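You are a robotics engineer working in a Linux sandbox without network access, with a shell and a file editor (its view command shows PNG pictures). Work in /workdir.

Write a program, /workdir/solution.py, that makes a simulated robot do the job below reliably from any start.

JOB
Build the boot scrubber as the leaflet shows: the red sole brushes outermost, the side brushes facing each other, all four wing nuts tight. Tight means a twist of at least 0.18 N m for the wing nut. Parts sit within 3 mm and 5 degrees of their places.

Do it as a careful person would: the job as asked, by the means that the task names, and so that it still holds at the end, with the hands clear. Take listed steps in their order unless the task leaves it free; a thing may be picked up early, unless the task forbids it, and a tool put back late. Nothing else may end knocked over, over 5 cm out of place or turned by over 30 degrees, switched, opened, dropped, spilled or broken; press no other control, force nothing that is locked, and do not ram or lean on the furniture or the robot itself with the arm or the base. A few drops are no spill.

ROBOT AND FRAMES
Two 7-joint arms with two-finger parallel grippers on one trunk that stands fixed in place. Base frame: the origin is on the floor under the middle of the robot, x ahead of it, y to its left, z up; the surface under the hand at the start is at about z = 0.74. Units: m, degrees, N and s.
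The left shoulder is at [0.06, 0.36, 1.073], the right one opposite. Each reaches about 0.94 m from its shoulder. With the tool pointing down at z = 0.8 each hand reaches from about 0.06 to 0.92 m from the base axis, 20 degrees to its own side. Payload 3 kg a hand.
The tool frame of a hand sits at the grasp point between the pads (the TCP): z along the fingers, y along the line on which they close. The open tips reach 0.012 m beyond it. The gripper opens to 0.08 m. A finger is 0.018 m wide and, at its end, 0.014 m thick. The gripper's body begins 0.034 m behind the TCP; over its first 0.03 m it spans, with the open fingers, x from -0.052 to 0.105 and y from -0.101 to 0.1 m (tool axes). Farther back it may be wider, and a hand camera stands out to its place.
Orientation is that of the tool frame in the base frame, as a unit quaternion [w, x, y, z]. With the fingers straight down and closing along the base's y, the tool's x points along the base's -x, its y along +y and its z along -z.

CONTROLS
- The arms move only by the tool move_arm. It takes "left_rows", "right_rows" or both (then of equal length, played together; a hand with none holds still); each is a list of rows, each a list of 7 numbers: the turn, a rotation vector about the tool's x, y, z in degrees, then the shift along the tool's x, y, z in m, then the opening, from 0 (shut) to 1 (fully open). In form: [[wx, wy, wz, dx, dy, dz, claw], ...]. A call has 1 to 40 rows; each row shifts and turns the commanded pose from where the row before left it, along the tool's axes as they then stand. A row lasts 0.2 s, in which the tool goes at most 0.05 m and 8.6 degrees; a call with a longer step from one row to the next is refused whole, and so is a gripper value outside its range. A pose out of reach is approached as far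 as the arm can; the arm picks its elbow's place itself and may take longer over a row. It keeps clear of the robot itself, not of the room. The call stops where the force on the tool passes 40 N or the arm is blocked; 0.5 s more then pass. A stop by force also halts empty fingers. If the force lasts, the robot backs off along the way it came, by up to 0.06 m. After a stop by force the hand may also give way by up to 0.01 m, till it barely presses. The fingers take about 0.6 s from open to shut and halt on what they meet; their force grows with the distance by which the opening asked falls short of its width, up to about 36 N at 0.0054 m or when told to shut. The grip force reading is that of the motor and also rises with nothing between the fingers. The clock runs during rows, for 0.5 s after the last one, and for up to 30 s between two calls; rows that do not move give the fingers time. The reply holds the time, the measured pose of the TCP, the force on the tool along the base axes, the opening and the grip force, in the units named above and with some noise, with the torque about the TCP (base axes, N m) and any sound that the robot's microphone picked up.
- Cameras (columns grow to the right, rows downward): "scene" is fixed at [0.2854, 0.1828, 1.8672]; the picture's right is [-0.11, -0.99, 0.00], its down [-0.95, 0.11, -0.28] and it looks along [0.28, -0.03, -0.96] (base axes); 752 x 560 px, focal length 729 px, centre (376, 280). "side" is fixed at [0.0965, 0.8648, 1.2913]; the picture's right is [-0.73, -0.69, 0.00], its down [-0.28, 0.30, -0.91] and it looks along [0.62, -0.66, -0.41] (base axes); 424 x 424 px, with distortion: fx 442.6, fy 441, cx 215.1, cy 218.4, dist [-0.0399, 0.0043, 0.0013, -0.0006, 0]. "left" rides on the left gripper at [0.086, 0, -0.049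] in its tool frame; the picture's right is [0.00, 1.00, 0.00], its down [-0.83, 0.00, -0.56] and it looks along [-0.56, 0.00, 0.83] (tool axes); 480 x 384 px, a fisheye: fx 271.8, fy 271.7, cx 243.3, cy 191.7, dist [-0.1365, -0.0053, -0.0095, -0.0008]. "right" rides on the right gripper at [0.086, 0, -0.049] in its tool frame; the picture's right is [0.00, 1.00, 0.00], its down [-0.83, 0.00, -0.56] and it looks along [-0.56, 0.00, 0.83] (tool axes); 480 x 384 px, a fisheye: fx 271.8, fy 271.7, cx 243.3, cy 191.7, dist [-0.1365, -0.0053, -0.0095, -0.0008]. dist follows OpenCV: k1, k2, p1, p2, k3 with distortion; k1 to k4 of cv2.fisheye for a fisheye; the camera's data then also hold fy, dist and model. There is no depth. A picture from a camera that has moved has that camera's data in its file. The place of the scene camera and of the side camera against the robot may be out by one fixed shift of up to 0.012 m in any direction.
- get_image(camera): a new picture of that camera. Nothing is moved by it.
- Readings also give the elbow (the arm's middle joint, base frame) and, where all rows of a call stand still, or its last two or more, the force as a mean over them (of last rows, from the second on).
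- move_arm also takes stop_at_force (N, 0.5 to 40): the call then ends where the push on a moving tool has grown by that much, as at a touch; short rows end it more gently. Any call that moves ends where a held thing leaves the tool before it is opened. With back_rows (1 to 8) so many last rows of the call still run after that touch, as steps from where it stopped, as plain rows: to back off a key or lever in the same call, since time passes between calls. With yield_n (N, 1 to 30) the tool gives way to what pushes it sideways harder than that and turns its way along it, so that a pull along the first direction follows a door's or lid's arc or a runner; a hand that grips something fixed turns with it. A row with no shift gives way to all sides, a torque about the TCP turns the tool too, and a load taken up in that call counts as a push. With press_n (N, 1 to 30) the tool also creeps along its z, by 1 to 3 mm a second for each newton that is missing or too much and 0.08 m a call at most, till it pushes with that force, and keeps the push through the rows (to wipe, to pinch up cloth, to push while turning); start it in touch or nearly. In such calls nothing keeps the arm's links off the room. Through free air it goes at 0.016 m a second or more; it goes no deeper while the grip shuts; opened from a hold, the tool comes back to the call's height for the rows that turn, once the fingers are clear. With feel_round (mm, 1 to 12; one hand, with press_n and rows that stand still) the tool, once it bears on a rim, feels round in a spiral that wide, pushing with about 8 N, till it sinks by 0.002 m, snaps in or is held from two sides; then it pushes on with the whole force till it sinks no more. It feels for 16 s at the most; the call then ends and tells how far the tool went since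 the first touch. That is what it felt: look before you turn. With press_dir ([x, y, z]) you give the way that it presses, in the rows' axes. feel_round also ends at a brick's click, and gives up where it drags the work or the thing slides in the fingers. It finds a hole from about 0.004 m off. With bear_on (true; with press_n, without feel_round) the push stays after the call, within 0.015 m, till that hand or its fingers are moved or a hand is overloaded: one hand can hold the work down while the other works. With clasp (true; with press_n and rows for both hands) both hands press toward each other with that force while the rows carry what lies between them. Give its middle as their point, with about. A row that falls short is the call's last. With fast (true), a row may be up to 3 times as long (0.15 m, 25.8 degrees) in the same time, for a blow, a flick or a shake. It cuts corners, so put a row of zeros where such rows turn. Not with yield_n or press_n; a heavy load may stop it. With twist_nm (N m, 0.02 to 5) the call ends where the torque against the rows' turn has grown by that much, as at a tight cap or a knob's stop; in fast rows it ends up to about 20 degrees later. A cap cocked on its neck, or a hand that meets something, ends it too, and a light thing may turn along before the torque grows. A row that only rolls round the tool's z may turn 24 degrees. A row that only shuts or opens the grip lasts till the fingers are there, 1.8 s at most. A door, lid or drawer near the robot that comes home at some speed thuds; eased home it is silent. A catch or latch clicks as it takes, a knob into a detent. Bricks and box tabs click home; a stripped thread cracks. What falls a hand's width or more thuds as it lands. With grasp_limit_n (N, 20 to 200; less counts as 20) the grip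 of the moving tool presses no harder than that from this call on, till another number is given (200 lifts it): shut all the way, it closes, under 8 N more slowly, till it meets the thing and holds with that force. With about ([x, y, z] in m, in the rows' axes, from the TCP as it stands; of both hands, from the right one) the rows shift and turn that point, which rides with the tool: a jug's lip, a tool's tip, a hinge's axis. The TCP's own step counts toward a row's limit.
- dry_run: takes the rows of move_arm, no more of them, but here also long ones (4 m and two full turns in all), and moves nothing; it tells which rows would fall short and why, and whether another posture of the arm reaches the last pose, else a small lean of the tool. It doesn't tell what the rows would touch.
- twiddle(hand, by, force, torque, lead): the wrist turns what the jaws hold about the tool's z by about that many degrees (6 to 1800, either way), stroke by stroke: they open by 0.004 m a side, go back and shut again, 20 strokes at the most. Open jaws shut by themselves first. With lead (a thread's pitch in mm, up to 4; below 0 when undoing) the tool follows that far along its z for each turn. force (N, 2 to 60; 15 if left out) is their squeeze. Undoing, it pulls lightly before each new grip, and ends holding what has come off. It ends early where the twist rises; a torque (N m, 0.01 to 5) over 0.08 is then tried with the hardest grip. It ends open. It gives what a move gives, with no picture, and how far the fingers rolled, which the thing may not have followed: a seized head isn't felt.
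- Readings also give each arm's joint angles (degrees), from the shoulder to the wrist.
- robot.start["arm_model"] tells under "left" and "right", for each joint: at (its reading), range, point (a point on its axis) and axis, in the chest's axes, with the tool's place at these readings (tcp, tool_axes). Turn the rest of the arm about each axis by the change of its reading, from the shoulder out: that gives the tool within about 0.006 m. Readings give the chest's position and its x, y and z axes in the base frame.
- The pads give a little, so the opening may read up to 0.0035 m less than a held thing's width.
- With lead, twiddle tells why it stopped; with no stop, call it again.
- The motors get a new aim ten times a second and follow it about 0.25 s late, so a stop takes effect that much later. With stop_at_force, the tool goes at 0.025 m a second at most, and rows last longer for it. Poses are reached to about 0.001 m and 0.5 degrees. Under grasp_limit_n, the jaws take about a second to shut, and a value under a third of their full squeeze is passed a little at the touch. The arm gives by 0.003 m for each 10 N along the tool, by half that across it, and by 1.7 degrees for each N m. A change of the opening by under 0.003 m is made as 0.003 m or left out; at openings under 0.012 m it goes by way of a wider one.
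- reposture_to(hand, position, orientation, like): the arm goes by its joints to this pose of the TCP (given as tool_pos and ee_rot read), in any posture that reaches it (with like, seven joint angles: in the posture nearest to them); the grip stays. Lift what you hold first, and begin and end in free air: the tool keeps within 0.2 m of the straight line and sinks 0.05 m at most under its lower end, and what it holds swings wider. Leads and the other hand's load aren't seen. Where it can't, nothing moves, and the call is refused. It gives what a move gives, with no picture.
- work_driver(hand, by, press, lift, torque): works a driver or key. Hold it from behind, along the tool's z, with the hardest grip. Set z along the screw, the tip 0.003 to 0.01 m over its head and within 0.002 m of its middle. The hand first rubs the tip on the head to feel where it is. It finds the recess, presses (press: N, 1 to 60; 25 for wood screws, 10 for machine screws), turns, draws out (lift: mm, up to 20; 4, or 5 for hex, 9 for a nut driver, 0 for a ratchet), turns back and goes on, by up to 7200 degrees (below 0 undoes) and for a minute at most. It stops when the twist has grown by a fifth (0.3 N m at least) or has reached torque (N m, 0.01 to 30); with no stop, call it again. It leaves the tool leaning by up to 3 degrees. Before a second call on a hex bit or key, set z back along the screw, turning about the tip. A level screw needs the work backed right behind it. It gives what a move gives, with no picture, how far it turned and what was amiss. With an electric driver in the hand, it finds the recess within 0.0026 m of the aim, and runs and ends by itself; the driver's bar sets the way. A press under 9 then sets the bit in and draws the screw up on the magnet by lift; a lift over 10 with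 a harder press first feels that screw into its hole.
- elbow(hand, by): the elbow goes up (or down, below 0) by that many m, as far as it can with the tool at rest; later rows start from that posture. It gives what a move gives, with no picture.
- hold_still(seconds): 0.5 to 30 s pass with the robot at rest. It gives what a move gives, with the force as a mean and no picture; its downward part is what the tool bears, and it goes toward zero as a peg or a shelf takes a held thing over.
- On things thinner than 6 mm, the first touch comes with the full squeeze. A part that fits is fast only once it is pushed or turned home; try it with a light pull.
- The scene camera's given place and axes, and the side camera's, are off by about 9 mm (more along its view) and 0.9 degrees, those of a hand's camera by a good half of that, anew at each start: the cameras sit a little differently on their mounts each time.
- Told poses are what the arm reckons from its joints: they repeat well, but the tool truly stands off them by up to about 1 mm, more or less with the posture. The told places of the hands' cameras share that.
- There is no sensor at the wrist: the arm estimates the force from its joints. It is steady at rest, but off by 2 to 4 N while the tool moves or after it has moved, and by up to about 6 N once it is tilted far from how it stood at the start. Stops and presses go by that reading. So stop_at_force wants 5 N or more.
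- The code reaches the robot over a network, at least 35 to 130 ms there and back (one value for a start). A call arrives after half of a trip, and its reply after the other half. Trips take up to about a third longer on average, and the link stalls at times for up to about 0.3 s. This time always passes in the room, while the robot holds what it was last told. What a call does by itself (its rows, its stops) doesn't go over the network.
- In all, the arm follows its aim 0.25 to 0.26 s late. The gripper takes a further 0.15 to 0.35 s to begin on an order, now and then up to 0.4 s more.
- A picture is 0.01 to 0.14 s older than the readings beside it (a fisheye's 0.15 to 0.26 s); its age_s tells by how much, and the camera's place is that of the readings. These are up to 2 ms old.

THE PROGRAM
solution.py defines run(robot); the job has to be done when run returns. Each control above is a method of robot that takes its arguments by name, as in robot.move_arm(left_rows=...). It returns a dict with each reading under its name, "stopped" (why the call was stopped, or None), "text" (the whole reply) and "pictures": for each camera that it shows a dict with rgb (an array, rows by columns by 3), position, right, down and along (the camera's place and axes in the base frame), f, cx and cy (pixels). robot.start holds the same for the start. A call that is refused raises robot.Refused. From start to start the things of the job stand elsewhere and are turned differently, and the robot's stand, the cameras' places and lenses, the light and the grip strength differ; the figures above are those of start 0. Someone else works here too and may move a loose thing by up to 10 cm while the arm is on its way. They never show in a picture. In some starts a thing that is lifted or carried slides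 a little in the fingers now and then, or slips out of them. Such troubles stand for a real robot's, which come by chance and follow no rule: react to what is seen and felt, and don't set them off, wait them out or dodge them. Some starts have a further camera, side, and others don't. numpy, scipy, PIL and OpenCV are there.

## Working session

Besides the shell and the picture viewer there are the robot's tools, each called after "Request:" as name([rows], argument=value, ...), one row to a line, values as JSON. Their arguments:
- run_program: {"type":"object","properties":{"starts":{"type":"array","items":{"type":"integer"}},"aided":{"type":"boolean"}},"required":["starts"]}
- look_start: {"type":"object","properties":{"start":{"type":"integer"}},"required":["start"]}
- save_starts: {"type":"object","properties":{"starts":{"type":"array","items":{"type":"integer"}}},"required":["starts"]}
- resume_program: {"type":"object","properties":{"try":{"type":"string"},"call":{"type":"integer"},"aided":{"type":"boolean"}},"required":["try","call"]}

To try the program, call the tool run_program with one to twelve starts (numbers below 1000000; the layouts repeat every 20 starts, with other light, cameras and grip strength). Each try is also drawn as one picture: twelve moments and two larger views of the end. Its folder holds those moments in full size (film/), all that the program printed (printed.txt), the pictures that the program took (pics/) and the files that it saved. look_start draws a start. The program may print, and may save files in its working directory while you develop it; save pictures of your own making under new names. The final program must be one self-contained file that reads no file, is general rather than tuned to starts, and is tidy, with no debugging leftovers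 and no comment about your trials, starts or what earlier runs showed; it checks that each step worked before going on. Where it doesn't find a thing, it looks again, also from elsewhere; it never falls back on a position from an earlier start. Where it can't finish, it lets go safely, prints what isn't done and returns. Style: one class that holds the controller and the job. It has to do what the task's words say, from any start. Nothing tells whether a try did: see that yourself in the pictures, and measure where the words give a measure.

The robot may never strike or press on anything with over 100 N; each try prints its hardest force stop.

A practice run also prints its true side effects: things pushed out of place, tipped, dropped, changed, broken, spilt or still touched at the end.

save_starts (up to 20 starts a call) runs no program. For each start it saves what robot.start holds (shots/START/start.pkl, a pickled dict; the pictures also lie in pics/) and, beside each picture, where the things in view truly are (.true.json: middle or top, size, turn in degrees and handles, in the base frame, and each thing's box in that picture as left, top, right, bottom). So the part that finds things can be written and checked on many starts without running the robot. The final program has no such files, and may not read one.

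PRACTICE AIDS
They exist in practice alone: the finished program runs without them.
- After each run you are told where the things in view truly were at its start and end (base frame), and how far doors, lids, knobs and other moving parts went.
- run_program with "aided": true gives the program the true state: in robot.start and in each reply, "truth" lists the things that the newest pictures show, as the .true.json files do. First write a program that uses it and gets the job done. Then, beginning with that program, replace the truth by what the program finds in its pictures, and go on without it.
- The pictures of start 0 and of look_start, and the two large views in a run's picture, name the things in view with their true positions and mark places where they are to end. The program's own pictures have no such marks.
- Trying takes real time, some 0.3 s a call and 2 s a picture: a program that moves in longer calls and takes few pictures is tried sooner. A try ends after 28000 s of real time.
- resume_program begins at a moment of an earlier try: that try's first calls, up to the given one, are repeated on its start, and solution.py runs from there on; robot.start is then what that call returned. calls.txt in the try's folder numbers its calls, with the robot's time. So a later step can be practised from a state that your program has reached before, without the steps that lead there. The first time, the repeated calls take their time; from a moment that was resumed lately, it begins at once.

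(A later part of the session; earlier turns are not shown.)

```bash
cd /workdir && cat src/a_geom.py src/b_models.py src/c_vision.py
```

```text
"""Builds the boot scrubber shown on the leaflet with a two-armed robot.

Every part is found with the hand cameras: colours propose it, and the edges of its known shape
fix its pose. Grips are chosen by checking reach and clearance against a model of the table.
"""
from contextlib import suppress
from functools import lru_cache, partial
from itertools import product
from types import SimpleNamespace as Record

import cv2
import numpy as np
from scipy.spatial import ConvexHull
from scipy.spatial.transform import Rotation

MM = 0.001
TABLE = 0.740
X, Y, Z = np.eye(3)
HANDS = ("left", "right")


# ---------------------------------------------------------------- poses (4 x 4 matrices)

def pose(position=(0, 0, 0), rotation=np.eye(3)):
    matrix = np.eye(4)
    matrix[:3, :3], matrix[:3, 3] = rotation, position
    return matrix


def shift(x=0.0, y=0.0, z=0.0):
    return pose((x, y, z))


def turn(axis, degrees):
    return pose(rotation=Rotation.from_rotvec(np.radians(degrees) * np.asarray(axis, float)).as_matrix())


def nudge(step):
    """The pose of a step (a shift, then a rotation vector in radians), or of each of a stack of steps."""
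    step = np.array(step, float)
    matrix = np.broadcast_to(np.eye(4), step.shape[:-1] + (4, 4)).copy()
    matrix[..., :3, :3], matrix[..., :3, 3] = Rotation.from_rotvec(step[..., 3:]).as_matrix(), step[..., :3]
    return matrix


def inverse(matrix):
    return pose(-matrix[:3, :3].T @ matrix[:3, 3], matrix[:3, :3].T)


def apply(matrix, points):
    """Points moved by a pose, or by each of a stack of poses."""
    offset = matrix[..., :3, 3]
    return points @ np.swapaxes(matrix[..., :3, :3], -1, -2) + (offset if matrix.ndim == 2 else offset[:, None])


def unit(vector):
    return vector / (np.linalg.norm(vector, axis=-1, keepdims=True) + 1e-12)


def rotation_vector(a, b):
    """The turn from pose a to pose b about a's axes, in degrees."""
    return Rotation.from_matrix(a[:3, :3].T @ b[:3, :3]).as_rotvec(degrees=True)


def distance(a, b):
    return float(np.linalg.norm(a[:3, 3] - b[:3, 3]))


def angle(a, b):
    return float(np.linalg.norm(rotation_vector(a, b)))


def angle_between(u, v):
    return float(np.degrees(np.arccos(np.clip(unit(u) @ unit(v), -1, 1))))


def heading(vector):
    return float(np.degrees(np.arctan2(vector[1], vector[0])))


DOWN = turn(Y, 180)


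# ---------------------------------------------------------------- shapes: unions of convex solids

def solid(corners, material="", edges=True):
    """The convex hull of corners given in mm."""
    corners = np.asarray(corners, float) * MM
    hull = ConvexHull(corners)
    planes = np.unique(hull.equations.round(7), axis=0)
    return Record(corners=corners, hull=hull, normals=planes[:, :3], offsets=planes[:, 3],
                  material=material, edges=edges, middle=corners.mean(0),
                  radius=np.linalg.norm(corners - corners.mean(0), axis=1).max())


def box(xs, ys, zs, material="", edges=True):
    return solid(list(product(xs, ys, zs)), material, edges)


def circle(x, y, z, radius, count=24):
    a = np.arange(count) * 2 * np.pi / count
    return np.column_stack([x + radius * np.cos(a), y + radius * np.sin(a), np.full(count, z)])


def lathe(x, y, profile, material="", edges=True):
    """A round solid about an upright axis; the profile lists (z, radius)."""
    return solid(np.vstack([circle(x, y, z, radius) for z, radius in profile]), material, edges)


def depth_in(body, points):
    """How far points lie outside a solid (negative inside); too small only near its corners."""
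    return (points @ body.normals.T + body.offsets).max(-1)


def edge_rows(solids, spacing):
    """Rows of point, tangent, the normals of both faces, whether the edge is a rounded one, and its solid."""
    rows = []
    for index, body in enumerate(solids):
        hull = body.hull
        for face, (corners, neighbours) in enumerate(zip(hull.simplices, hull.neighbors)):
            for k, other in enumerate(neighbours):
                n1, n2 = hull.equations[face, :3], hull.equations[other, :3]
                if other < face or n1 @ n2 > 0.9999 or not body.edges:
                    continue
                a, b = body.corners[np.delete(corners, k)]
                count = max(1, round(np.linalg.norm(b - a) / (spacing * MM)))
                rows += [[*(a + t * (b - a)), *unit(b - a), *n1, *n2, n1 @ n2 > 0.9, index] for t in (np.arange(count) + 0.5) / count]
    return exposed(solids, np.array(rows))


def face_rows(solids, count):
    """Rows like those of edges, for about that many points spread evenly over the faces."""
    triangles = np.vstack([body.corners[body.hull.simplices] for body in solids])
    normals = np.vstack([body.hull.equations[:, :3] for body in solids])
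    owners = np.concatenate([[index] * len(body.hull.simplices) for index, body in enumerate(solids)])
    areas = np.cumsum(np.linalg.norm(np.cross(triangles[:, 1] - triangles[:, 0], triangles[:, 2] - triangles[:, 0]), axis=1))
    which = np.searchsorted(areas, (np.arange(count) + 0.5) / count * areas[-1])
    u, v = (np.arange(count) * [[0.7548777], [0.5698403]] + 0.5) % 1
    points = (np.column_stack([1 - u ** 0.5, u ** 0.5 * v, u ** 0.5 * (1 - v)])[..., None] * triangles[which]).sum(1)
    return exposed(solids, np.column_stack([points, normals[which], normals[which], normals[which], np.zeros(count), owners[which]]))


def exposed(solids, rows):
    lifted = rows[:, :3] + 0.1 * MM * (rows[:, 6:9] + rows[:, 9:12])
    return rows[np.all([depth_in(body, lifted) > 0 for body in solids], axis=0)]


def shape(solids, holes=(), spacing=3.0, rests=(), symmetries=(), fittings=()):
    """A thing's solids with points on their edges and faces.

    Holes are (x, y, z, radius, +1 on top or -1 below), rests are the attitudes in which it can lie, symmetries are
    the turns about its middle that leave it the same, and fittings are solids that count only as obstacles.
    """
    edges, faces = edge_rows(solids, spacing), face_rows(solids, 160)
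    rim = edges[np.random.default_rng(0).permutation(len(edges))[:120]]
    rim[:, :3] += unit(rim[:, 6:9] + rim[:, 9:12]) * (spacing + 1) * MM
    patches = np.vstack([faces, rim])
    patches = patches[[bool(solids[int(index)].material) for index in patches[:, 13]]]
    for x, y, z, radius, side in holes:
        edges = np.vstack([edges] + [[*((np.array([x, y, z]) + radius * point) * MM), *np.cross(Z, point), *(side * Z), *(side * Z), 0, -1]
                                     for point in circle(0, 0, 0, 1, 16)])
    corners = np.vstack([body.corners for body in solids])
    middle = (corners.min(0) + corners.max(0)) / 2
    return Record(solids=solids, obstacles=[*solids, *fittings], corners=corners, middle=middle, size=np.ptp(corners, axis=0),
                  points=edges[:, :3], tangents=edges[:, 3:6], faces=(edges[:, 6:9], edges[:, 9:12]), rounded=edges[:, 12] > 0,
                  patches=patches.astype(np.float32), materials=[solids[int(index)].material for index in patches[:, 13]],
                  rests=[np.eye(4), *rests], symmetries=[pose(middle) @ s @ pose(-middle) for s in (np.eye(4), *symmetries)])


def hidden_by(solids, eye, points, margin=0.0):
    """Which points cannot be seen from the eye; all in the frame of the solids."""
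    hidden = np.zeros(len(points), bool)
    rays = points - eye
    lengths = np.linalg.norm(rays, axis=1)
    rays = rays / lengths[:, None]
    for body in solids:
        to_body = body.middle - eye
        near = np.flatnonzero(to_body @ to_body - (rays @ to_body) ** 2 < (body.radius + 2 * abs(margin)) ** 2)
        if len(near) == 0:
            continue
        slope = rays[near] @ body.normals.T
        slope[np.abs(slope) < 1e-9] = 1e-9
        crossing = (margin - body.offsets - body.normals @ eye) / slope
        enter = np.where(slope < 0, crossing, 0).max(1)
        leave = np.where(slope > 0, crossing, np.inf).min(1)
        hidden[near] |= (enter < leave) & (enter < lengths[near] - 0.5 * MM)
    return hidden


# ---------------------------------------------------------------- the robot's hand

NOMINAL_MOUNT = pose((0.086, 0, -0.049)) @ turn(Y, -34.2) @ turn(Z, 90)
LENS_RADIUS = 238
OPENING = 0.08
FINGER_TIP = 12 * MM
ARM_LENGTH, WRIST_BACK, WRIST_ASIDE = 0.7194, 0.207, 0.088
WRIST_MIDDLE = {"left": -45, "right": 45}
WRIST_RANGE = 164

HAND_SOLIDS = [
    solid([(x, y, z) for z, half in ((-34, 20), (-45, 22), (-105, 24)) for x in (-half, half) for y in (-103, 103)]),
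    box((-52, -20), (-16, 16), (-86, -44)),
    solid([(x, y, z) for x, z in ((68, -60), (89, -46), (112, -70), (90, -86)) for y in (-13, 13)]),
    solid([(x, y, z) for x, z in ((20, -92), (20, -105), (80, -68), (85, -81)) for y in (-7, 7)]),
    lathe(0, 0, [(-85, 33), (-105, 47), (-260, 55)]),
    solid(np.vstack([circle(x, y, z, 25, 8) for x, y in ((0, 0), (-48, -48), (-48, 48), (48, 48), (48, -48)) for z in (-105, -155)])),
]


def finger_solids(width, tip=FINGER_TIP / MM, pad=7.0):
    gap = width / MM / 2
    knuckle = ((9.5, 7.5, -pad), (9.5, 15, -pad), (10.5, 17.5, -23), (10.5, 26, -23))
    return [body for s in (1, -1) for body in (
        box((-9, 9), (s * gap, s * (gap + 14)), (-pad, tip)),
        solid([(a * x, s * (gap + y), z) for x, y, z in knuckle for a in (1, -1)]),
        box((-10.5, 10.5), (s * (gap + 11.5), s * (gap + 26)), (-36, -23)))]


@lru_cache(maxsize=None)
def gripper_solids(width):
    """What a hand hides from its own camera."""
    return finger_solids(width, tip=9) + HAND_SOLIDS[:1]


def finger_lines(count=10):
    """Points and tangents along the clear edges of both open fingers."""
    ends = np.array([(8.7, 49.1, 6.7, 8.8, 49.2, -4.8), (9.7, 40.2, 9.0, 9.7, 48.1, 9.2), (8.8, 54.2, 5.4, 8.8, 54.3, -4.6),
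                     (9.7, 56.9, -8.8, 10.1, 65.1, -21.8), (7.0, 47.6, -5.8, -7.0, 48.2, -5.1),
                     (-8.2, 42.1, -5.2, -8.1, 47.7, -5.4), (-9.3, 50.2, -9.8, -9.5, 55.4, -19.2)]).reshape(-1, 2, 3) * MM
    rows = [(*(a + t * (b - a)), *unit(b - a)) for a, b in np.vstack([ends, ends * [1, -1, 1]])
            for t in (np.arange(count) + 0.5) / count]
    return np.hsplit(np.array(rows), 2)


# ---------------------------------------------------------------- the parts, each as it stands in the scrubber

BASE, YELLOW, RED, BAR, SPACER, SIDE, NUT = (
    "base", "yellow sole brush", "red sole brush", "clamp bar", "spacer", "side brush", "wing nut")
LEAFLET, MAT = "leaflet", "mat"
MAT_TOP = TABLE + 8.7 * MM
STUDS = [(x, y) for x in (85, -85) for y in (46, -46)]
SLOTS = (23, -23, 69, -69)
STUD_TOP, RIB_TOP = 110 * MM, 22 * MM
THREAD, PITCH = 5 * MM, 1 * MM  # how far a wing nut runs freely on its stud, and how far in a turn
WING = ((5, 2), (10, 2), (17, 11.5), (16, 17.7), (13, 19), (9, 18), (6.5, 11.3), (5, 9))
HALF_TURNS = [turn(axis, 180) for axis in (X, Y, Z)]
ON_SIDE = turn(X, 90)


def bores(xs, radius, height):
    return [(x, 0, z, radius, side) for x in xs for z, side in ((0, -1), (height, 1))]


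def sole_brush(block, bristles):
    return shape([box((-95, 95), (-13, 13), (0, 14), block), box((-66, 66), (-12, 12), (14, 32), bristles, False)],
                 rests=[ON_SIDE, turn(X, 180)], symmetries=HALF_TURNS[2:])


SHAPES = {
    BASE: shape([box((-114.6, 114.6), (-99.6, 99.6), (1, 11.7), "green")]
                + [lathe(x, y, [(91.7, 2.9), (109, 2.9)]) for x, y in STUDS]
                + [lathe(x, y, [(11.7, 3), (91.7, 3)], edges=False) for x, y in STUDS], symmetries=HALF_TURNS[2:],
                fittings=[box((-115, 115), (-100, 100), (0, 14))] + [lathe(x, y, [(14, 4), (110, 4)], "shade") for x, y in STUDS]
                + [box((s * 50, s * 65), (y + t * 14, y + t * 17), (14, 22)) for y in SLOTS for s in (1, -1) for t in (1, -1)]
                + [box((s * 96, s * 100), (y - 9, y + 9), (14, 22)) for y in SLOTS for s in (1, -1)]),
    YELLOW: sole_brush("yellow", "pale"),
    RED: sole_brush("red", "black"),
    BAR: shape([box((-85, 85), (-12.2, 12.2), (0, 10), "grey")], bores((46, -46), 3.3, 10), rests=[ON_SIDE], symmetries=HALF_TURNS),
    SPACER: shape([lathe(0, 0, [(0, 8.8), (22, 8.8)], "dark")], bores((0,), 3.2, 22), 2, [ON_SIDE], HALF_TURNS[:1]),
    SIDE: shape([box((-85, 85), (-12.2, 12.2), (0, 36), "tan"), box((-79, 79), (12.2, 40), (3, 33), "brown", False)],
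                bores((46, -46), 3.4, 36), rests=[ON_SIDE, turn(X, -90)], symmetries=HALF_TURNS[1:2]),
    NUT: shape([lathe(0, 0, [(0, 7.4), (11.5, 7.4)], "steel")]
               + [solid([(s * x, y, z) for x, z in WING for y in (1.5, -1.5)], "steel") for s in (1, -1)],
               bores((0,), 2.9, 11.5), 2, [ON_SIDE, turn(X, 135), turn(X, 180), turn(Y, 45)], HALF_TURNS[2:]),
    LEAFLET: shape([solid([(x + back, y, z) for x, z in ((2, 3), (112, 194)) for y in (-210, 210) for back in (0, 1)], "paper")], spacing=8,
                   fittings=[solid([(x, y, z) for x, z in ((-2, 0), (-2, 5), (157, 280), (300, 0)) for y in (-214, 214)], "shade")]),
    MAT: shape([box((-142, 142), (-135.5, 135.5), (0, 8.7), "mat")], spacing=8, symmetries=HALF_TURNS[2:]),
}

# The leaflet's steps in their order: where each kind of part sits on the base.
PLACES = {
    YELLOW: [shift(0, y * MM, 14 * MM) for y in SLOTS[:2]],
    RED: [shift(0, y * MM, 14 * MM) for y in SLOTS[2:]],
    BAR: [shift(side * 85 * MM, 0, 28 * MM) @ turn(Z, 90) for side in (1, -1)],
    SPACER: [shift(x * MM, y * MM, 38 * MM) for x, y in STUDS],
    SIDE: [shift(side * 85 * MM, 0, 60 * MM) @ turn(Z, side * 90) for side in (1, -1)],
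    NUT: [shift(x * MM, y * MM, 96 * MM) for x, y in STUDS],
}


# ---------------------------------------------------------------- pictures

EDGE_CONTRAST = 0.05


def project(view, points):
    """Pixels of points in the camera's frame."""
    radius = np.hypot(points[..., 0], points[..., 1]) + 1e-12
    theta = np.arctan2(radius, points[..., 2])
    t2, k = np.minimum(theta, 1.15) ** 2, view.dist
    scale = theta * (1 + t2 * (k[0] + t2 * (k[1] + t2 * (k[2] + t2 * k[3])))) / radius
    return points[..., :2] * scale[..., None] * view.focal + view.centre


def in_picture(view, pixels, border=3):
    height, width = view.rgb.shape[:2]
    return ((np.linalg.norm(pixels - view.centre, axis=-1) < LENS_RADIUS - border) & (pixels[..., 1] > border)
            & (pixels[..., 1] < height - 1 - border) & (pixels[..., 0] > border) & (pixels[..., 0] < width - 1 - border))


def sample(image, pixels):
    """The image's values at an array of pixels with two leading dimensions."""
    pixels = pixels.astype(np.float32)
    return cv2.remap(image, pixels[..., 0], pixels[..., 1], cv2.INTER_LINEAR, borderMode=cv2.BORDER_REPLICATE)


def gradient_of(rgb):
    """The image's slopes to the right and downward, relative to its brightness."""
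    smooth = cv2.GaussianBlur(rgb.astype(np.float32), (0, 0), 0.7)
    level = cv2.GaussianBlur(smooth.mean(2), (0, 0), 3)[..., None] + 25
    return [cv2.Scharr(smooth, -1, dx, 1 - dx, scale=1 / 32) / level for dx in (1, 0)]


def make_view(picture, tool, mount, width):
    """A hand camera's picture with the tool's pose, the camera's true pose and the image's gradients."""
    return Record(rgb=picture["rgb"], gradient=gradient_of(picture["rgb"]), tool=tool, camera=tool @ mount, width=width, held=[],
                  focal=np.float32([picture["f"], picture["fy"]]), centre=np.float32([picture["cx"], picture["cy"]]),
                  dist=np.float32(picture["dist"]))


def unhidden(view, points, blockers=()):
    """Which points of the base frame lie in the picture, clear of the hand, of what it holds and of the blockers."""
    seen = in_picture(view, project(view, apply(inverse(view.camera), points)))
    for solids, where in [(gripper_solids(round(view.width, 3)), view.tool), *view.held, *blockers]:
        into = inverse(where)
        seen[seen] = ~hidden_by(solids, apply(into, view.camera[:3, 3]), apply(into, points[seen]), 0.8 * MM)
    return seen


def visible_edges(view, model, placed, blockers=()):
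    """The points and tangents, in the camera's frame, of those edges of a placed model that a view shows."""
    local = inverse(view.camera) @ placed
    eye = inverse(local)[:3, 3]
    sight = unit(eye - model.points)
    f1, f2 = ((sight * normals).sum(1) for normals in model.faces)
    index = np.flatnonzero(np.where(model.rounded, f1 * f2 < 0, np.maximum(f1, f2) > 0.08))
    index = index[unhidden(view, apply(placed, model.points[index]), blockers)]
    index = index[~hidden_by(model.solids, eye, model.points[index], -0.05 * MM)]
    return apply(local, model.points[index]), model.tangents[index] @ local[:3, :3].T


def pixels_and_normals(view, points, tangents):
    pixels = project(view, points)
    along = project(view, points + 0.1 * MM * tangents) - pixels
    return pixels, unit(along[:, ::-1] * [1, -1])


def edge_strength(view, pixels, normals):
    """The contrast across an edge at pixels (points by places by 2), less half of that along it."""
    gx, gy = (sample(g, pixels) for g in view.gradient)
    nx, ny = normals[:, 0, None, None], normals[:, 1, None, None]
    across = np.linalg.norm(gx * nx + gy * ny, axis=-1)
    return np.maximum(across - 0.5 * np.linalg.norm(gx * ny - gy * nx, axis=-1), 0)


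def match_edges(view, points, tangents, reach):
    """For each edge point: the offset to the image's edge (pixels), its weight, and its slope with the point."""
    pixels, normals = pixels_and_normals(view, points, tangents)
    offsets = np.arange(-2 * reach - 1, 2 * reach + 1.1, 0.5)
    strength = edge_strength(view, pixels[:, None] + offsets[:, None] * normals[:, None], normals)
    before, here, after = strength[:, :-2], strength[:, 1:-1], strength[:, 2:]
    merit = here / (here + EDGE_CONTRAST) * np.exp(-0.5 * (offsets[1:-1] / reach) ** 2) * (here > before) * (here >= after)
    best = (np.arange(len(points)), merit.argmax(1))
    fine = 0.25 * (after[best] - before[best]) / np.maximum(2 * here[best] - before[best] - after[best], 1e-9)
    weight = here[best] ** 2 / (here[best] ** 2 + EDGE_CONTRAST ** 2) * (merit[best] > 0)
    slope = np.column_stack([((project(view, points + 1e-5 * axis) - pixels) * normals).sum(1) / 1e-5 for axis in np.eye(3)])
    return offsets[1:-1][best[1]] + np.clip(fine, -0.25, 0.25), weight, slope


def edge_equations(view, points, tangents, reach, pivot):
    """Rows of offset, weight, slopes with a step of the thing about the pivot, and slopes with one of the camera."""
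    if len(points) == 0:
        return np.zeros((0, 14))
    offset, weight, slope = match_edges(view, points, tangents, reach)
    outside = slope @ view.camera[:3, :3].T
    return np.column_stack([offset, weight, outside, np.cross(apply(view.camera, points) - pivot, outside),
                            -slope, np.cross(slope, points)])


def solve_robustly(jacobian, offset, weight, stiffness, strain, scale):
    """The step that explains the offsets, held back by springs that are already strained."""
    step = np.zeros(jacobian.shape[1])
    for width in (3 * scale, 1.5 * scale, scale, scale):
        w = weight / (1 + ((offset - jacobian @ step) / width) ** 2) ** 2
        normal = jacobian.T @ (jacobian * w[:, None]) + stiffness
        step = np.linalg.solve(normal, jacobian.T @ (w * offset) - stiffness @ strain)
    return step


def springs(shifts, turns, frame=np.eye(4)):
    """The stiffness that lets a pose give by so many mm and degrees along and about the axes of a frame."""
    axes = np.kron(np.eye(2), frame[:3, :3])
    return axes * np.concatenate([np.multiply(shifts, MM), np.radians(turns)]) ** -2.0 @ axes.T


def stepped(placed, step, pivot):
    return pose(pivot) @ nudge(step) @ pose(-pivot) @ placed


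def refine(views, model, placed, stiffness, reaches=(3, 2, 1), blockers=()):
    """The pose near the given one at which the model's edges lie on those in the views."""
    strain = np.zeros(6)
    for reach in reaches:
        pivot = apply(placed, model.middle)
        rows = np.vstack([edge_equations(view, *visible_edges(view, model, placed, blockers), reach, pivot) for view in views])
        step = solve_robustly(rows[:, 2:8], rows[:, 0], rows[:, 1], stiffness, strain, max(0.6, reach / 2.5))
        placed, strain = stepped(placed, step, pivot), strain + step
    return placed


def slid(views, model, placed, way, span, blockers=()):
    """The pose shifted along a way, by up to the span, to where the model's edges meet the most contrast."""
    shifts, merit = np.linspace(-span, span, 41)[:, None] * way, np.zeros(41)
    for view in views:
        points, tangents = visible_edges(view, model, placed, blockers)
        if len(points):
            pixels = project(view, points[:, None] + shifts @ view.camera[:3, :3])
            strength = edge_strength(view, pixels, pixels_and_normals(view, points, tangents)[1])
            merit += (strength / (strength + EDGE_CONTRAST)).sum(0)
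    return pose(shifts[merit.argmax()] * merit.any()) @ placed


def mount_from_fingers(view):
    """A first guess at the camera's true place, from where its picture shows the open fingers."""
    points, tangents = finger_lines(5)
    points, tangents = apply(inverse(NOMINAL_MOUNT), points), tangents @ NOMINAL_MOUNT[:3, :3]
    across = np.arange(-12, 12.1, 0.8)
    shifts = np.array(list(product(across, across, np.arange(-24, 24.1, 1.5)))) * MM
    normals = pixels_and_normals(view, points, tangents)[1]
    merit = np.concatenate([np.sqrt(edge_strength(view, project(view, points[:, None] - part), normals)).mean(0)
                            for part in np.array_split(shifts, 8)])
    return NOMINAL_MOUNT @ pose(shifts[merit.argmax()])


def calibrate(views, fingers, mount, base):
    """The camera's mount and the base's pose that fit both the views of the base and the view of the fingers."""
    stiffness = np.diag(np.concatenate([np.diag(springs((20, 20, 0.5), (0.05, 0.05, 10))), np.diag(springs([5] * 3, [0.5] * 3))]))
    strain = np.zeros(12)
    for reach in (6, 4, 3, 2, 1.5, 1, 1):
        rows = []
        for view in views:
            view.camera = view.tool @ mount
            rows.append(edge_equations(view, *visible_edges(view, SHAPES["base"], base), reach, base[:3, 3]))
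        points, tangents = finger_lines()
        own = edge_equations(fingers, apply(inverse(mount), points), tangents @ mount[:3, :3], min(reach, 2), base[:3, 3])
        rows = np.vstack([*rows, own * np.repeat([1, 3, 0, 1], [1, 1, 6, 6])])
        step = solve_robustly(rows[:, 2:], rows[:, 0], rows[:, 1], stiffness, strain, max(0.6, reach / 2.5))
        base, mount, strain = stepped(base, step[:6], base[:3, 3]), mount @ nudge(step[6:]), strain + step
    return mount, base
```

```bash
cd /workdir && cat src/d_find.py src/e_map.py
```

```text
# ---------------------------------------------------------------- finding things by their colours

# Middle and spread of red against green, blue against green and brightness, as logarithms relative to the table's wood.
COLOURS = {
    "wood": (0.0, 0.005, -0.1, 0.04, 0.035, 0.35), "mat": (-0.02, 0.14, -0.5, 0.04, 0.045, 0.3),
    "tan": (-0.01, -0.09, 0.0, 0.04, 0.045, 0.35), "green": (-0.66, 0.14, -0.5, 0.14, 0.08, 0.45),
    "brown": (0.07, 0.02, -1.1, 0.06, 0.1, 0.35), "yellow": (-0.01, -1.2, -0.3, 0.09, 0.35, 0.45),
    "red": (0.85, 0.27, -0.6, 0.18, 0.1, 0.4), "black": (0.0, 0.45, -1.8, 0.3, 0.15, 0.35),
    "pale": (-0.18, 0.2, -0.35, 0.06, 0.08, 0.35), "grey": (-0.25, 0.31, 0.15, 0.05, 0.06, 0.35),
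    "steel": (-0.23, 0.33, -0.35, 0.06, 0.07, 0.4), "dark": (-0.21, 0.42, -1.1, 0.1, 0.1, 0.33),
    "paper": (-0.22, 0.22, 0.4, 0.05, 0.07, 0.3),
}
CHANNEL = {name: index for index, name in enumerate(COLOURS)}
GROUNDS = ("wood", "mat", "tan", "green")
NEUTRALS = ("black", "pale", "grey", "steel", "dark", "paper", "shade")


def log_colours(rgb):
    red, green, blue = np.log(cv2.GaussianBlur(rgb.astype(np.float32), (0, 0), 0.8) + 6).transpose(2, 0, 1)
    return np.dstack([red - green, blue - green, (red + green + blue) / 3])


def wood_colour(rgb):
    colours = log_colours(rgb).reshape(-1, 3)[::7]
    colours = colours[(np.abs(colours[:, 0] - 0.28) < 0.18) & (np.abs(colours[:, 1] + 0.42) < 0.2)]
    return np.median(colours[colours[:, 2] > np.median(colours[:, 2])], axis=0)


def classify(rgb, wood):
    """For each material, how surely each pixel shows it rather than what things lie on, from 0 to 255."""
    red, blue, light = (log_colours(rgb) - wood).transpose(2, 0, 1).astype(np.float32)
    features = (red, blue - 0.12 * light, light)
    fits = np.array([1 / (1 + sum(((f - middle) / spread) ** 2 for f, middle, spread in zip(features, row, row[3:])) / 8)
                     for row in COLOURS.values()]) ** 2
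    fits = fits * fits * fits
    ground = sum(fits[CHANNEL[name]] for name in GROUNDS)
    totals = np.array([ground if name in GROUNDS else ground + fits[CHANNEL[name]] for name in COLOURS])
    return (255 * fits / (totals + 0.01)).astype(np.uint8)


def covered(view, blockers, margin):
    """The mask of those pixels of a view in which lists of solids, each with its pose, would show."""
    height, width = view.rgb.shape[:2]
    flat = (np.dstack(np.meshgrid(np.arange(1.5, width, 4), np.arange(1.5, height, 4))).reshape(-1, 2) - view.centre) / view.focal
    angles = np.linspace(0, 1.3, 60)
    radii = (project(view, np.column_stack([np.sin(angles), 0 * angles, np.cos(angles)]))[:, 0] - view.centre[0]) / view.focal[0]
    angles = np.interp(np.linalg.norm(flat, axis=1), radii, angles)[:, None]
    rays = np.hstack([unit(flat) * np.sin(angles), np.cos(angles)])
    mask = np.zeros(len(rays), bool)
    for solids, where in blockers:
        camera = inverse(where) @ view.camera
        mask |= hidden_by(solids, camera[:3, 3], apply(camera, rays), margin)
    return cv2.resize(mask.reshape(height // 4, -1).astype(np.uint8) * 255, (width, height)) > 127


def read_colours(view, wood):
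    height, width = view.rgb.shape[:2]
    view.colours = classify(view.rgb, wood)
    view.clear = in_picture(view, np.dstack(np.meshgrid(np.arange(width), np.arange(height))))
    view.clear &= ~covered(view, [(gripper_solids(round(view.width, 3)), view.tool)], 2 * MM)


def without(view, things, materials):
    """The view with the colours taken out that known things would lend to these materials."""
    alike = set(materials) | (set(NEUTRALS) if set(materials) & set(NEUTRALS) else set())
    solids = [([body for body in thing.model.obstacles if body.material in alike], thing.pose) for thing in things]
    return Record(**{**vars(view), "colours": view.colours * ~covered(view, solids, 1.5 * MM)})


def colours_at(view, points, channels):
    """How surely the view shows points of its frame in those materials, and whether it shows them at all."""
    height, width = view.clear.shape
    pixels = (project(view, points) + 0.5).astype(np.int32)
    index = np.clip(pixels[..., 1], 0, height - 1) * width + np.clip(pixels[..., 0], 0, width - 1)
    return view.colours.take(index + channels * (height * width)) / np.float32(255), view.clear.take(index)


def colour_plan(views, points, material):
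    """How surely points are of a material, by the views that see them from nearest and from most nearly above."""
    total, weight = 0, 1e-3
    for view in views:
        rays = points - view.camera[:3, 3]
        value, seen = colours_at(view, rays @ view.camera[:3, :3], CHANNEL[material])
        share = seen * (rays[..., 2] ** 2 / (rays ** 2).sum(-1)) ** 4
        total, weight = total + share * value, weight + share
    return total / weight


def likeness(views, model, poses):
    """For each pose, how well the views show the model's materials on its faces and not around them, from 0 to 1."""
    if len(poses) > 1000:
        return np.concatenate([likeness(views, model, part) for part in np.array_split(poses, len(poses) // 1000 + 1)])
    points, normals = model.patches[:, :3], (model.patches[:, 6:9], model.patches[:, 9:12])
    around = (normals[0] != normals[1]).any(1)
    channels = np.array([CHANNEL[name] for name in model.materials], np.int32)
    groups = np.column_stack([around] + [(channels == c) & ~around for c in np.unique(channels)]).astype(np.float32)
    mirrors = (channels == CHANNEL["steel"]) & ~around  # steel shows its own colour only where it faces up
    shown = np.where(mirrors, np.clip(2 * poses[:, 2, :3] @ normals[0].T, 0.1, 1), 1).astype(np.float32)
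    total = weight = 0
    for view in views:
        local = (inverse(view.camera) @ poses).astype(np.float32)
        eye = -(local[:, :3, 3, None] * local[:, :3, :3]).sum(1)
        span = np.linalg.norm(eye - model.middle, axis=1, keepdims=True).astype(np.float32)
        f1, f2 = (eye @ n.T - (points * n).sum(1) for n in normals)
        value, seen = colours_at(view, apply(local, points), channels)
        share = np.where(around, f1 * f2 < 0, np.maximum(f1, 0) / span) * seen * shown / span ** 3
        total, weight = total + (share * value) @ groups, weight + share @ groups
    faces = total[:, 1:] / (weight[:, 1:] + 0.05 * weight[:, 1:].sum(1, keepdims=True) + 20)
    return faces.prod(1) ** (1 / faces.shape[1]) * (1 - total[:, 0] / (weight[:, 0] + 1))


def edge_support(views, model, placed, blockers=()):
    """The share of the model's edges that the views show where they should be."""
    rows = np.vstack([edge_equations(view, *visible_edges(view, model, placed, blockers), 1, placed[:3, 3]) for view in views])
    share = np.linalg.norm(rows[:, 2:5], axis=1) ** 2
    return float(share @ (rows[:, 1] * np.exp(-0.5 * rows[:, 0] ** 2)) / (share.sum() + 1e7))


def tufts(views, placed):
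    """How clearly the views show the streaks of bristles where a side brush at this pose would have them."""
    top = 18 + 15 * np.sign(placed[2, 2])
    points, strengths = apply(placed, np.array(list(product(range(-75, 75), (17, 21, 25), [top]))) * MM), [0]
    for view in views:
        local = apply(inverse(view.camera), points[unhidden(view, points)])
        if len(local):
            pixels, normals = pixels_and_normals(view, local, placed[:3, 1] @ view.camera[:3, :3])
            strengths += list(edge_strength(view, pixels[:, None], normals)[:, 0])
    return np.mean(strengths)


# ---------------------------------------------------------------- the table seen from above, one cell to a millimetre

MAP_CORNER, MAP_SIZE = np.float32([0.15, -0.8]), (1000, 1600)


def cells(points):
    """The map's indices under points."""
    return tuple(np.clip(((points[..., k] - MAP_CORNER[k]) / MM + 0.5).astype(np.int32), 0, MAP_SIZE[k] - 1) for k in (0, 1))


def map_points(heights, step):
    """The points on a height map at every so many cells."""
    x, y = np.meshgrid(*(MAP_CORNER[k] + np.arange(0, MAP_SIZE[k], step, dtype=np.float32) * MM for k in (0, 1)), indexing="ij")
    return np.dstack([x, y, heights[::step, ::step]])


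def height_map(things, ground=TABLE):
    heights = np.full(MAP_SIZE, ground, np.float32)
    for thing in things:
        for body in thing.model.obstacles:
            rows, columns = cells(apply(thing.pose, body.corners))
            x, y = (MAP_CORNER[k] + np.arange(c.min(), c.max() + 1) * MM for k, c in enumerate((rows, columns)))
            normals = body.normals @ thing.pose[:3, :3].T
            top, bottom = np.inf, -np.inf
            for (a, b, c), d in zip(normals, body.offsets - normals @ thing.pose[:3, 3]):
                level = -(a * x[:, None] + b * y + d) / (c if abs(c) > 1e-9 else 1e-9)
                top, bottom = (np.minimum(top, level), bottom) if c >= -1e-9 else (top, np.maximum(bottom, level))
            patch = heights[rows.min():rows.max() + 1, columns.min():columns.max() + 1]
            np.maximum(patch, np.where(top > bottom, top, 0), out=patch)
    return heights


def widened(image, radius):
    """The image with its high parts grown by so many cells."""
    return cv2.dilate(image, cv2.getStructuringElement(cv2.MORPH_ELLIPSE if radius < 5 else cv2.MORPH_RECT, (2 * radius + 1,) * 2))


def largest_patch(mask):
    _, labels, stats, _ = cv2.connectedComponentsWithStats(mask.astype(np.uint8))
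    return (labels == 1 + stats[1:, cv2.CC_STAT_AREA].argmax()) if len(stats) > 1 else mask


def full_size(image):
    return cv2.resize(image.astype(np.float32), MAP_SIZE[::-1])


def table_top(views):
    """Which cells lie over the table, away from its rim."""
    wood = sum(colour_plan(views, map_points(height_map([]), 4), name) for name in GROUNDS) > 0.7
    wood = largest_patch(cv2.morphologyEx(wood.astype(np.uint8), cv2.MORPH_OPEN, np.ones((4, 4))))
    top = cv2.fillConvexPoly(np.zeros(wood.shape, np.uint8), cv2.convexHull(cv2.findNonZero(wood.astype(np.uint8))), 1)
    return full_size(cv2.erode(top, np.ones((17, 17)))) > 0.5


def cloth_heights(views, things, table):
    """The table's height with a heap where the cloth lies."""
    views = [without(view, things, ["yellow"]) for view in views]
    cloth = (colour_plan(views, map_points(height_map([]) + 0.015, 4), "yellow") > 0.5) & table[::4, ::4]
    cloth = largest_patch(cv2.morphologyEx(cloth.astype(np.uint8), cv2.MORPH_CLOSE, np.ones((7, 7))))
    depth = cv2.distanceTransform(cloth.astype(np.uint8), cv2.DIST_L2, 3) * 4 * MM
    return full_size(TABLE + np.minimum(3 * depth, np.minimum(0.02 + depth, 0.06)))


# ---------------------------------------------------------------- searching for poses

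def best_views(views, point, count=3):
    def worth(view):
        ray = point - view.camera[:3, 3]
        around = point + 0.03 * np.array([X, -X, Y, -Y, 0 * Z])
        return colours_at(view, apply(inverse(view.camera), around), 0)[1].mean() * ray[2] ** 2 / (ray @ ray) ** 2
    return sorted(views, key=worth, reverse=True)[:count]


def upright_axis(placed):
    """That one of the pose's six axis directions which points most nearly up."""
    axes = np.vstack([placed[:3, :3].T, -placed[:3, :3].T])
    return axes[axes[:, 2].argmax()]


def tipped(model, placed, up):
    """The pose turned about the thing's middle till its most upright axis points this way."""
    now = upright_axis(placed)
    return stepped(placed, [0, 0, 0, *unit(np.cross(now, up)) * np.radians(angle_between(now, up))], apply(placed, model.middle))


def is_long(kind):
    return SHAPES[kind].size[0] > 0.1


def lowest(model, placed):
    return apply(placed, model.corners)[:, 2].min()


def middle_of(thing):
    return apply(thing.pose, thing.model.middle)


def thing_at(kind, placed, merit=1.0):
    return Record(kind=kind, model=SHAPES[kind], pose=placed, merit=merit)


def judged(views, kind, placed, blockers=(), credit=1.0):
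    """A thing at a pose, with a merit from 0 to 1 for how well the views bear it out."""
    model = SHAPES[kind]
    colour, edges = likeness(views, model, placed[None])[0], edge_support(views, model, placed, blockers)
    return Record(kind=kind, model=model, pose=placed, merit=credit * float(np.sqrt(colour * edges)), colour=colour, edges=edges)


def fit_level(views, kind, placed, blockers=(), span=12 * MM):
    """The thing fitted to the views without a change of its height or tilt."""
    model = SHAPES[kind]
    for way in placed[:3, :3].T:
        if abs(way[2]) < 0.7:
            placed = slid(views, model, placed, unit(way * [1, 1, 0]), min(span, np.ptp(apply(placed, model.corners) @ way) / 8), blockers)
    reaches = (8, 5, 3, 2, 1) if len(model.rests) == 1 else (3, 2, 1, 1)
    return judged(views, kind, refine(views, model, placed, springs((6, 6, 0.01), (0.01, 0.01, 10)), reaches, blockers), blockers)


def fit(views, kind, placed, heights, blockers=()):
    """The best fit near a pose: lying level on what is under it, or else leaning."""
    model = SHAPES[kind]
    level = tipped(model, placed, Z)
    if len(model.rests) == 1:
        level[2, 3] = TABLE
        return max((fit_level(views, kind, level @ turn(Z, yaw), blockers, span) for yaw, span in ((0, 0), (0, 0.015), (90, 0.025))), key=merit_of)
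    under = heights[cells(apply(level, model.patches[:, :3]))]
    under = np.sort(np.append(under[under < lowest(model, placed) + 12 * MM], under.min())).round(4)
    floors = np.unique(under[int(0.7 * len(under)):])
    fits = [fit_level(views, kind, shift(z=floor - lowest(model, level)) @ level, blockers) for floor in {floors[0], floors[-1]}]
    if model.size.max() > 0.05:
        along = placed[:3, 0]
        placed = slid(views, model, tipped(model, placed, unit(Z - along[2] * along)), along, 12 * MM, blockers)
        stiffness = springs((4, 4, 3), (0.01, 3, 10), turn(Z, heading(along)))
    else:
        stiffness = springs((4, 4, 3), (10, 10, 10))
    placed = refine(views, model, placed, stiffness, (3, 2, 1, 1), blockers)
    rise = min(np.unique(under) - lowest(model, placed), key=abs)
    if abs(rise) < 4 * MM or lowest(model, placed) < under[0]:
        placed = refine(views, model, shift(z=rise) @ placed, stiffness + springs((99, 99, 0.01), (99, 99, 99)), (2, 1), blockers)
    best = max(*fits, judged(views, kind, placed, blockers, 0.95 if under[-1] > under[0] else 0.88), key=merit_of)
    if kind == SIDE and abs(best.pose[2, 2]) > 0.7 and tufts(views, best.pose @ turn(Z, 180)) > tufts(views, best.pose):
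        return judged(views, kind, refine(views, model, best.pose @ turn(Z, 180), springs((2, 2, 0.01), (0.01, 0.01, 2)), blockers=blockers), blockers)
    return best


def solids_of(things):
    return [(thing.model.solids, thing.pose) for thing in things]


def merit_of(thing):
    return thing.merit


def locate(views, kinds, spots, heights, blockers=()):
    """The best fit of a thing of one of these kinds that lies in any attitude with its middle over one of the spots.

    For each attitude and half of the compass, a swarm of poses closes in on the colours; weak swarms drop out.
    """
    random, swarms = np.random.default_rng(0), []
    for kind in kinds:
        model = SHAPES[kind]
        for rest, yaw in product(model.rests, (0, np.pi)):
            centred = rest @ pose(-model.middle)
            half = apply(centred, model.corners).max(0)
            steps = np.zeros((150, 6))
            steps[:, :3] = spots[random.integers(len(spots), size=150)] - Z * lowest(model, centred)
            steps[:, 5] = yaw + random.uniform(-np.pi / 2, np.pi / 2, 150)
            spread = np.array([half[0] / 4, half[1] / 3, 3 * MM, 0.08, min(0.08, 3 * MM / half[0]), 0.5 * half[:2].min() / half[:2].max()])
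            spread[2:5] *= len(model.rests) > 1
            swarms.append(Record(kind=kind, frames=nudge(steps), centred=centred, spread=spread))
    for scale, keep, share in ((1, 8, 0.2), (1, 6, 0.4), (0.7, 5, 0.5), (0.6, 4, 0.6), (0.4, 3, 0.65), (0.3, 2, 0.7), (0.2, 2, 0.75), (0, 1, 0.8)):
        for swarm in swarms:
            merits = likeness(views, SHAPES[swarm.kind], swarm.frames @ swarm.centred)
            best = swarm.frames[np.argsort(-merits)[:keep]]
            tries = best[random.integers(keep, size=60)] @ nudge(random.normal(size=(60, 6)) * swarm.spread * scale)
            swarm.frames, swarm.merit = np.vstack([best, tries]), merits.max()
        swarms = [swarm for swarm in swarms if swarm.merit >= share * max(map(merit_of, swarms))]
    swarms = sorted(swarms, key=merit_of)[-4:]
    return max((fit(views, swarm.kind, swarm.frames[0] @ swarm.centred, heights, blockers) for swarm in swarms), key=merit_of)


def search(views, kinds, known, region, wanted):
    """The likeliest so many things of these kinds, which look alike, that the views show in a region besides the known ones."""
    model, found = SHAPES[kinds[0]], []
    materials = {name for kind in kinds for name in SHAPES[kind].materials}
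    heights = height_map(known if len(model.rests) > 1 else [])
    points, region = map_points(heights, 4), region[::4, ::4].copy()
    views, blockers = [without(view, known, materials) for view in views], []
    if "mat" in materials:
        blockers = solids_of(known)
        for view in views:
            view.clear = view.clear & ~covered(view, blockers, 3 * MM)
    size = np.median(model.size) / (4 * MM)
    for _ in range(wanted + 8):
        plan = np.zeros(region.shape, np.float32)
        plan[region] = np.max([colour_plan(views, points[region] + 0.7 * min(model.size) * Z, name) for name in materials], axis=0)
        strength = cv2.GaussianBlur(plan, (0, 0), size / 3)
        if strength.max() < 0.15 or sum(thing.merit > 0.5 for thing in found) == wanted:
            break
        peak = points[np.unravel_index(strength.argmax(), strength.shape)]
        near = np.linalg.norm(points[..., :2] - peak[:2], axis=-1) < 0.55 * model.size.max()
        spots = points[near & (strength > 0.6 * strength.max())]
        thing = locate(best_views(views, peak, 3 if len(model.rests) > 1 else 5), kinds, spots, heights, blockers)
        if thing.merit > 0.2 and region[tuple(c // 4 for c in cells(middle_of(thing)))]:
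            found.append(thing)
            views = [without(view, [thing], materials) for view in views]
        else:
            region &= ~(near & (strength > 0.4 * strength.max()))
    return sorted(found, key=merit_of, reverse=True)[:wanted]


def spot_base(views):
    """The rough pose of the base, from its green rim, which no part covers."""
    points, options = map_points(height_map([]), 4), []
    green = colour_plan(views, points + 12 * MM * Z, "green").astype(np.float32)
    offsets = np.dstack(np.meshgrid(*[np.arange(-45, 46) * 4 * MM] * 2, indexing="ij"))
    for yaw in range(0, 180, 3):
        outside = (np.abs(offsets @ turn(Z, yaw)[:2, :2]) - SHAPES[BASE].size[:2] / 2).max(-1)
        merit = cv2.filter2D(green, -1, -np.sign(outside) * (np.abs(outside) < 14 * MM))
        options.append((merit.max(), pose(points.reshape(-1, 3)[merit.argmax()]) @ turn(Z, yaw)))
    return max(options, key=lambda option: option[0])[1]


def fit_base(views, placed, fitted, others=()):
    """The base, with these parts on it, fitted to the views from near a pose."""
    for reaches in ((8, 5, 3), (2, 1, 1)):
        blockers = [(SHAPES[part.kind].solids, placed @ part.pose) for part in fitted] + solids_of(others)
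        placed = refine(views, SHAPES[BASE], placed, springs((8, 8, 0.01), (0.01, 0.01, 4)), reaches, blockers)
    return thing_at(BASE, placed, edge_support(views, SHAPES[BASE], placed, blockers))


def sorted_out(views, base, fitted, table):
    """The scenery and the loose parts that the views show besides the base and the parts fitted to it."""
    def wanted(kinds):
        return sum(len(PLACES[kind]) for kind in kinds) - sum(thing.kind in kinds for thing in fitted)

    known, long_parts = [base, *fitted], []
    scenery = search(views, [LEAFLET], known, table, 1)
    for kind in (RED, YELLOW, BAR, SIDE):
        long_parts += search(views, [kind], known + scenery + long_parts, table, wanted([kind]))
    scenery += search(views, [MAT], known + scenery + long_parts, table, 2)
    heights = height_map(known + scenery)
    long_parts = [fit(best_views(views, middle_of(thing)), thing.kind, thing.pose, heights) for thing in long_parts]
    return scenery, long_parts + search(views, [SPACER, NUT], known + scenery + long_parts, table, wanted([SPACER, NUT]))


def neighbours(thing, things):
    """The other things near this one that the pictures bear out."""
    return [other for other in things if other is not thing and other.merit > 0.33 and distance(other.pose, thing.pose) < 0.25]


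def is_unclear(thing):
    """Whether a small part may lie otherwise than it seems to."""
    return thing.merit < 0.52 and not is_long(thing.kind)


def fit_anyhow(views, thing, heights, blockers):
    """The best fit of a small thing that may lean in any way: tries in all attitudes close in on the best of them."""
    random, model, fits = np.random.default_rng(0), thing.model, [thing]
    for count, spread in ((200, 2.0), (80, 0.4), (60, 0.2)):
        starts = sorted(fits, key=merit_of)[-8:]
        for index in range(count):
            start = starts[index % len(starts)]
            placed = stepped(start.pose, random.normal(size=6) * np.repeat([2 * MM, spread], 3), middle_of(start))
            placed = refine(views, model, placed, springs((5, 5, 3), (20, 20, 20)), (6, 4, 2, 1), blockers)
            points = apply(placed, model.corners)
            floating = abs((points[:, 2] - heights[cells(points)]).min())
            fits.append(judged(views, thing.kind, placed, blockers, np.exp(-floating / 0.04)))
    return max(thing, *(fit(views, thing.kind, found.pose, heights, blockers) for found in sorted(fits, key=merit_of)[-5:]), key=merit_of)


def fit_again(views, thing, others, radius):
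    """The thing fitted to close views, in whatever attitude it lies within the radius of where it was."""
    heights = height_map(others)
    points = map_points(heights, 2)
    spots = points[np.linalg.norm(points[..., :2] - middle_of(thing)[:2], axis=-1) < radius]
    views, blockers = [without(view, others, set(thing.model.materials)) for view in views], solids_of(others)
    found = max(locate(views, [thing.kind], spots, heights, blockers), fit(views, thing.kind, thing.pose, heights, blockers), key=merit_of)
    return fit_anyhow(views, found, heights, blockers) if is_unclear(found) else found
```

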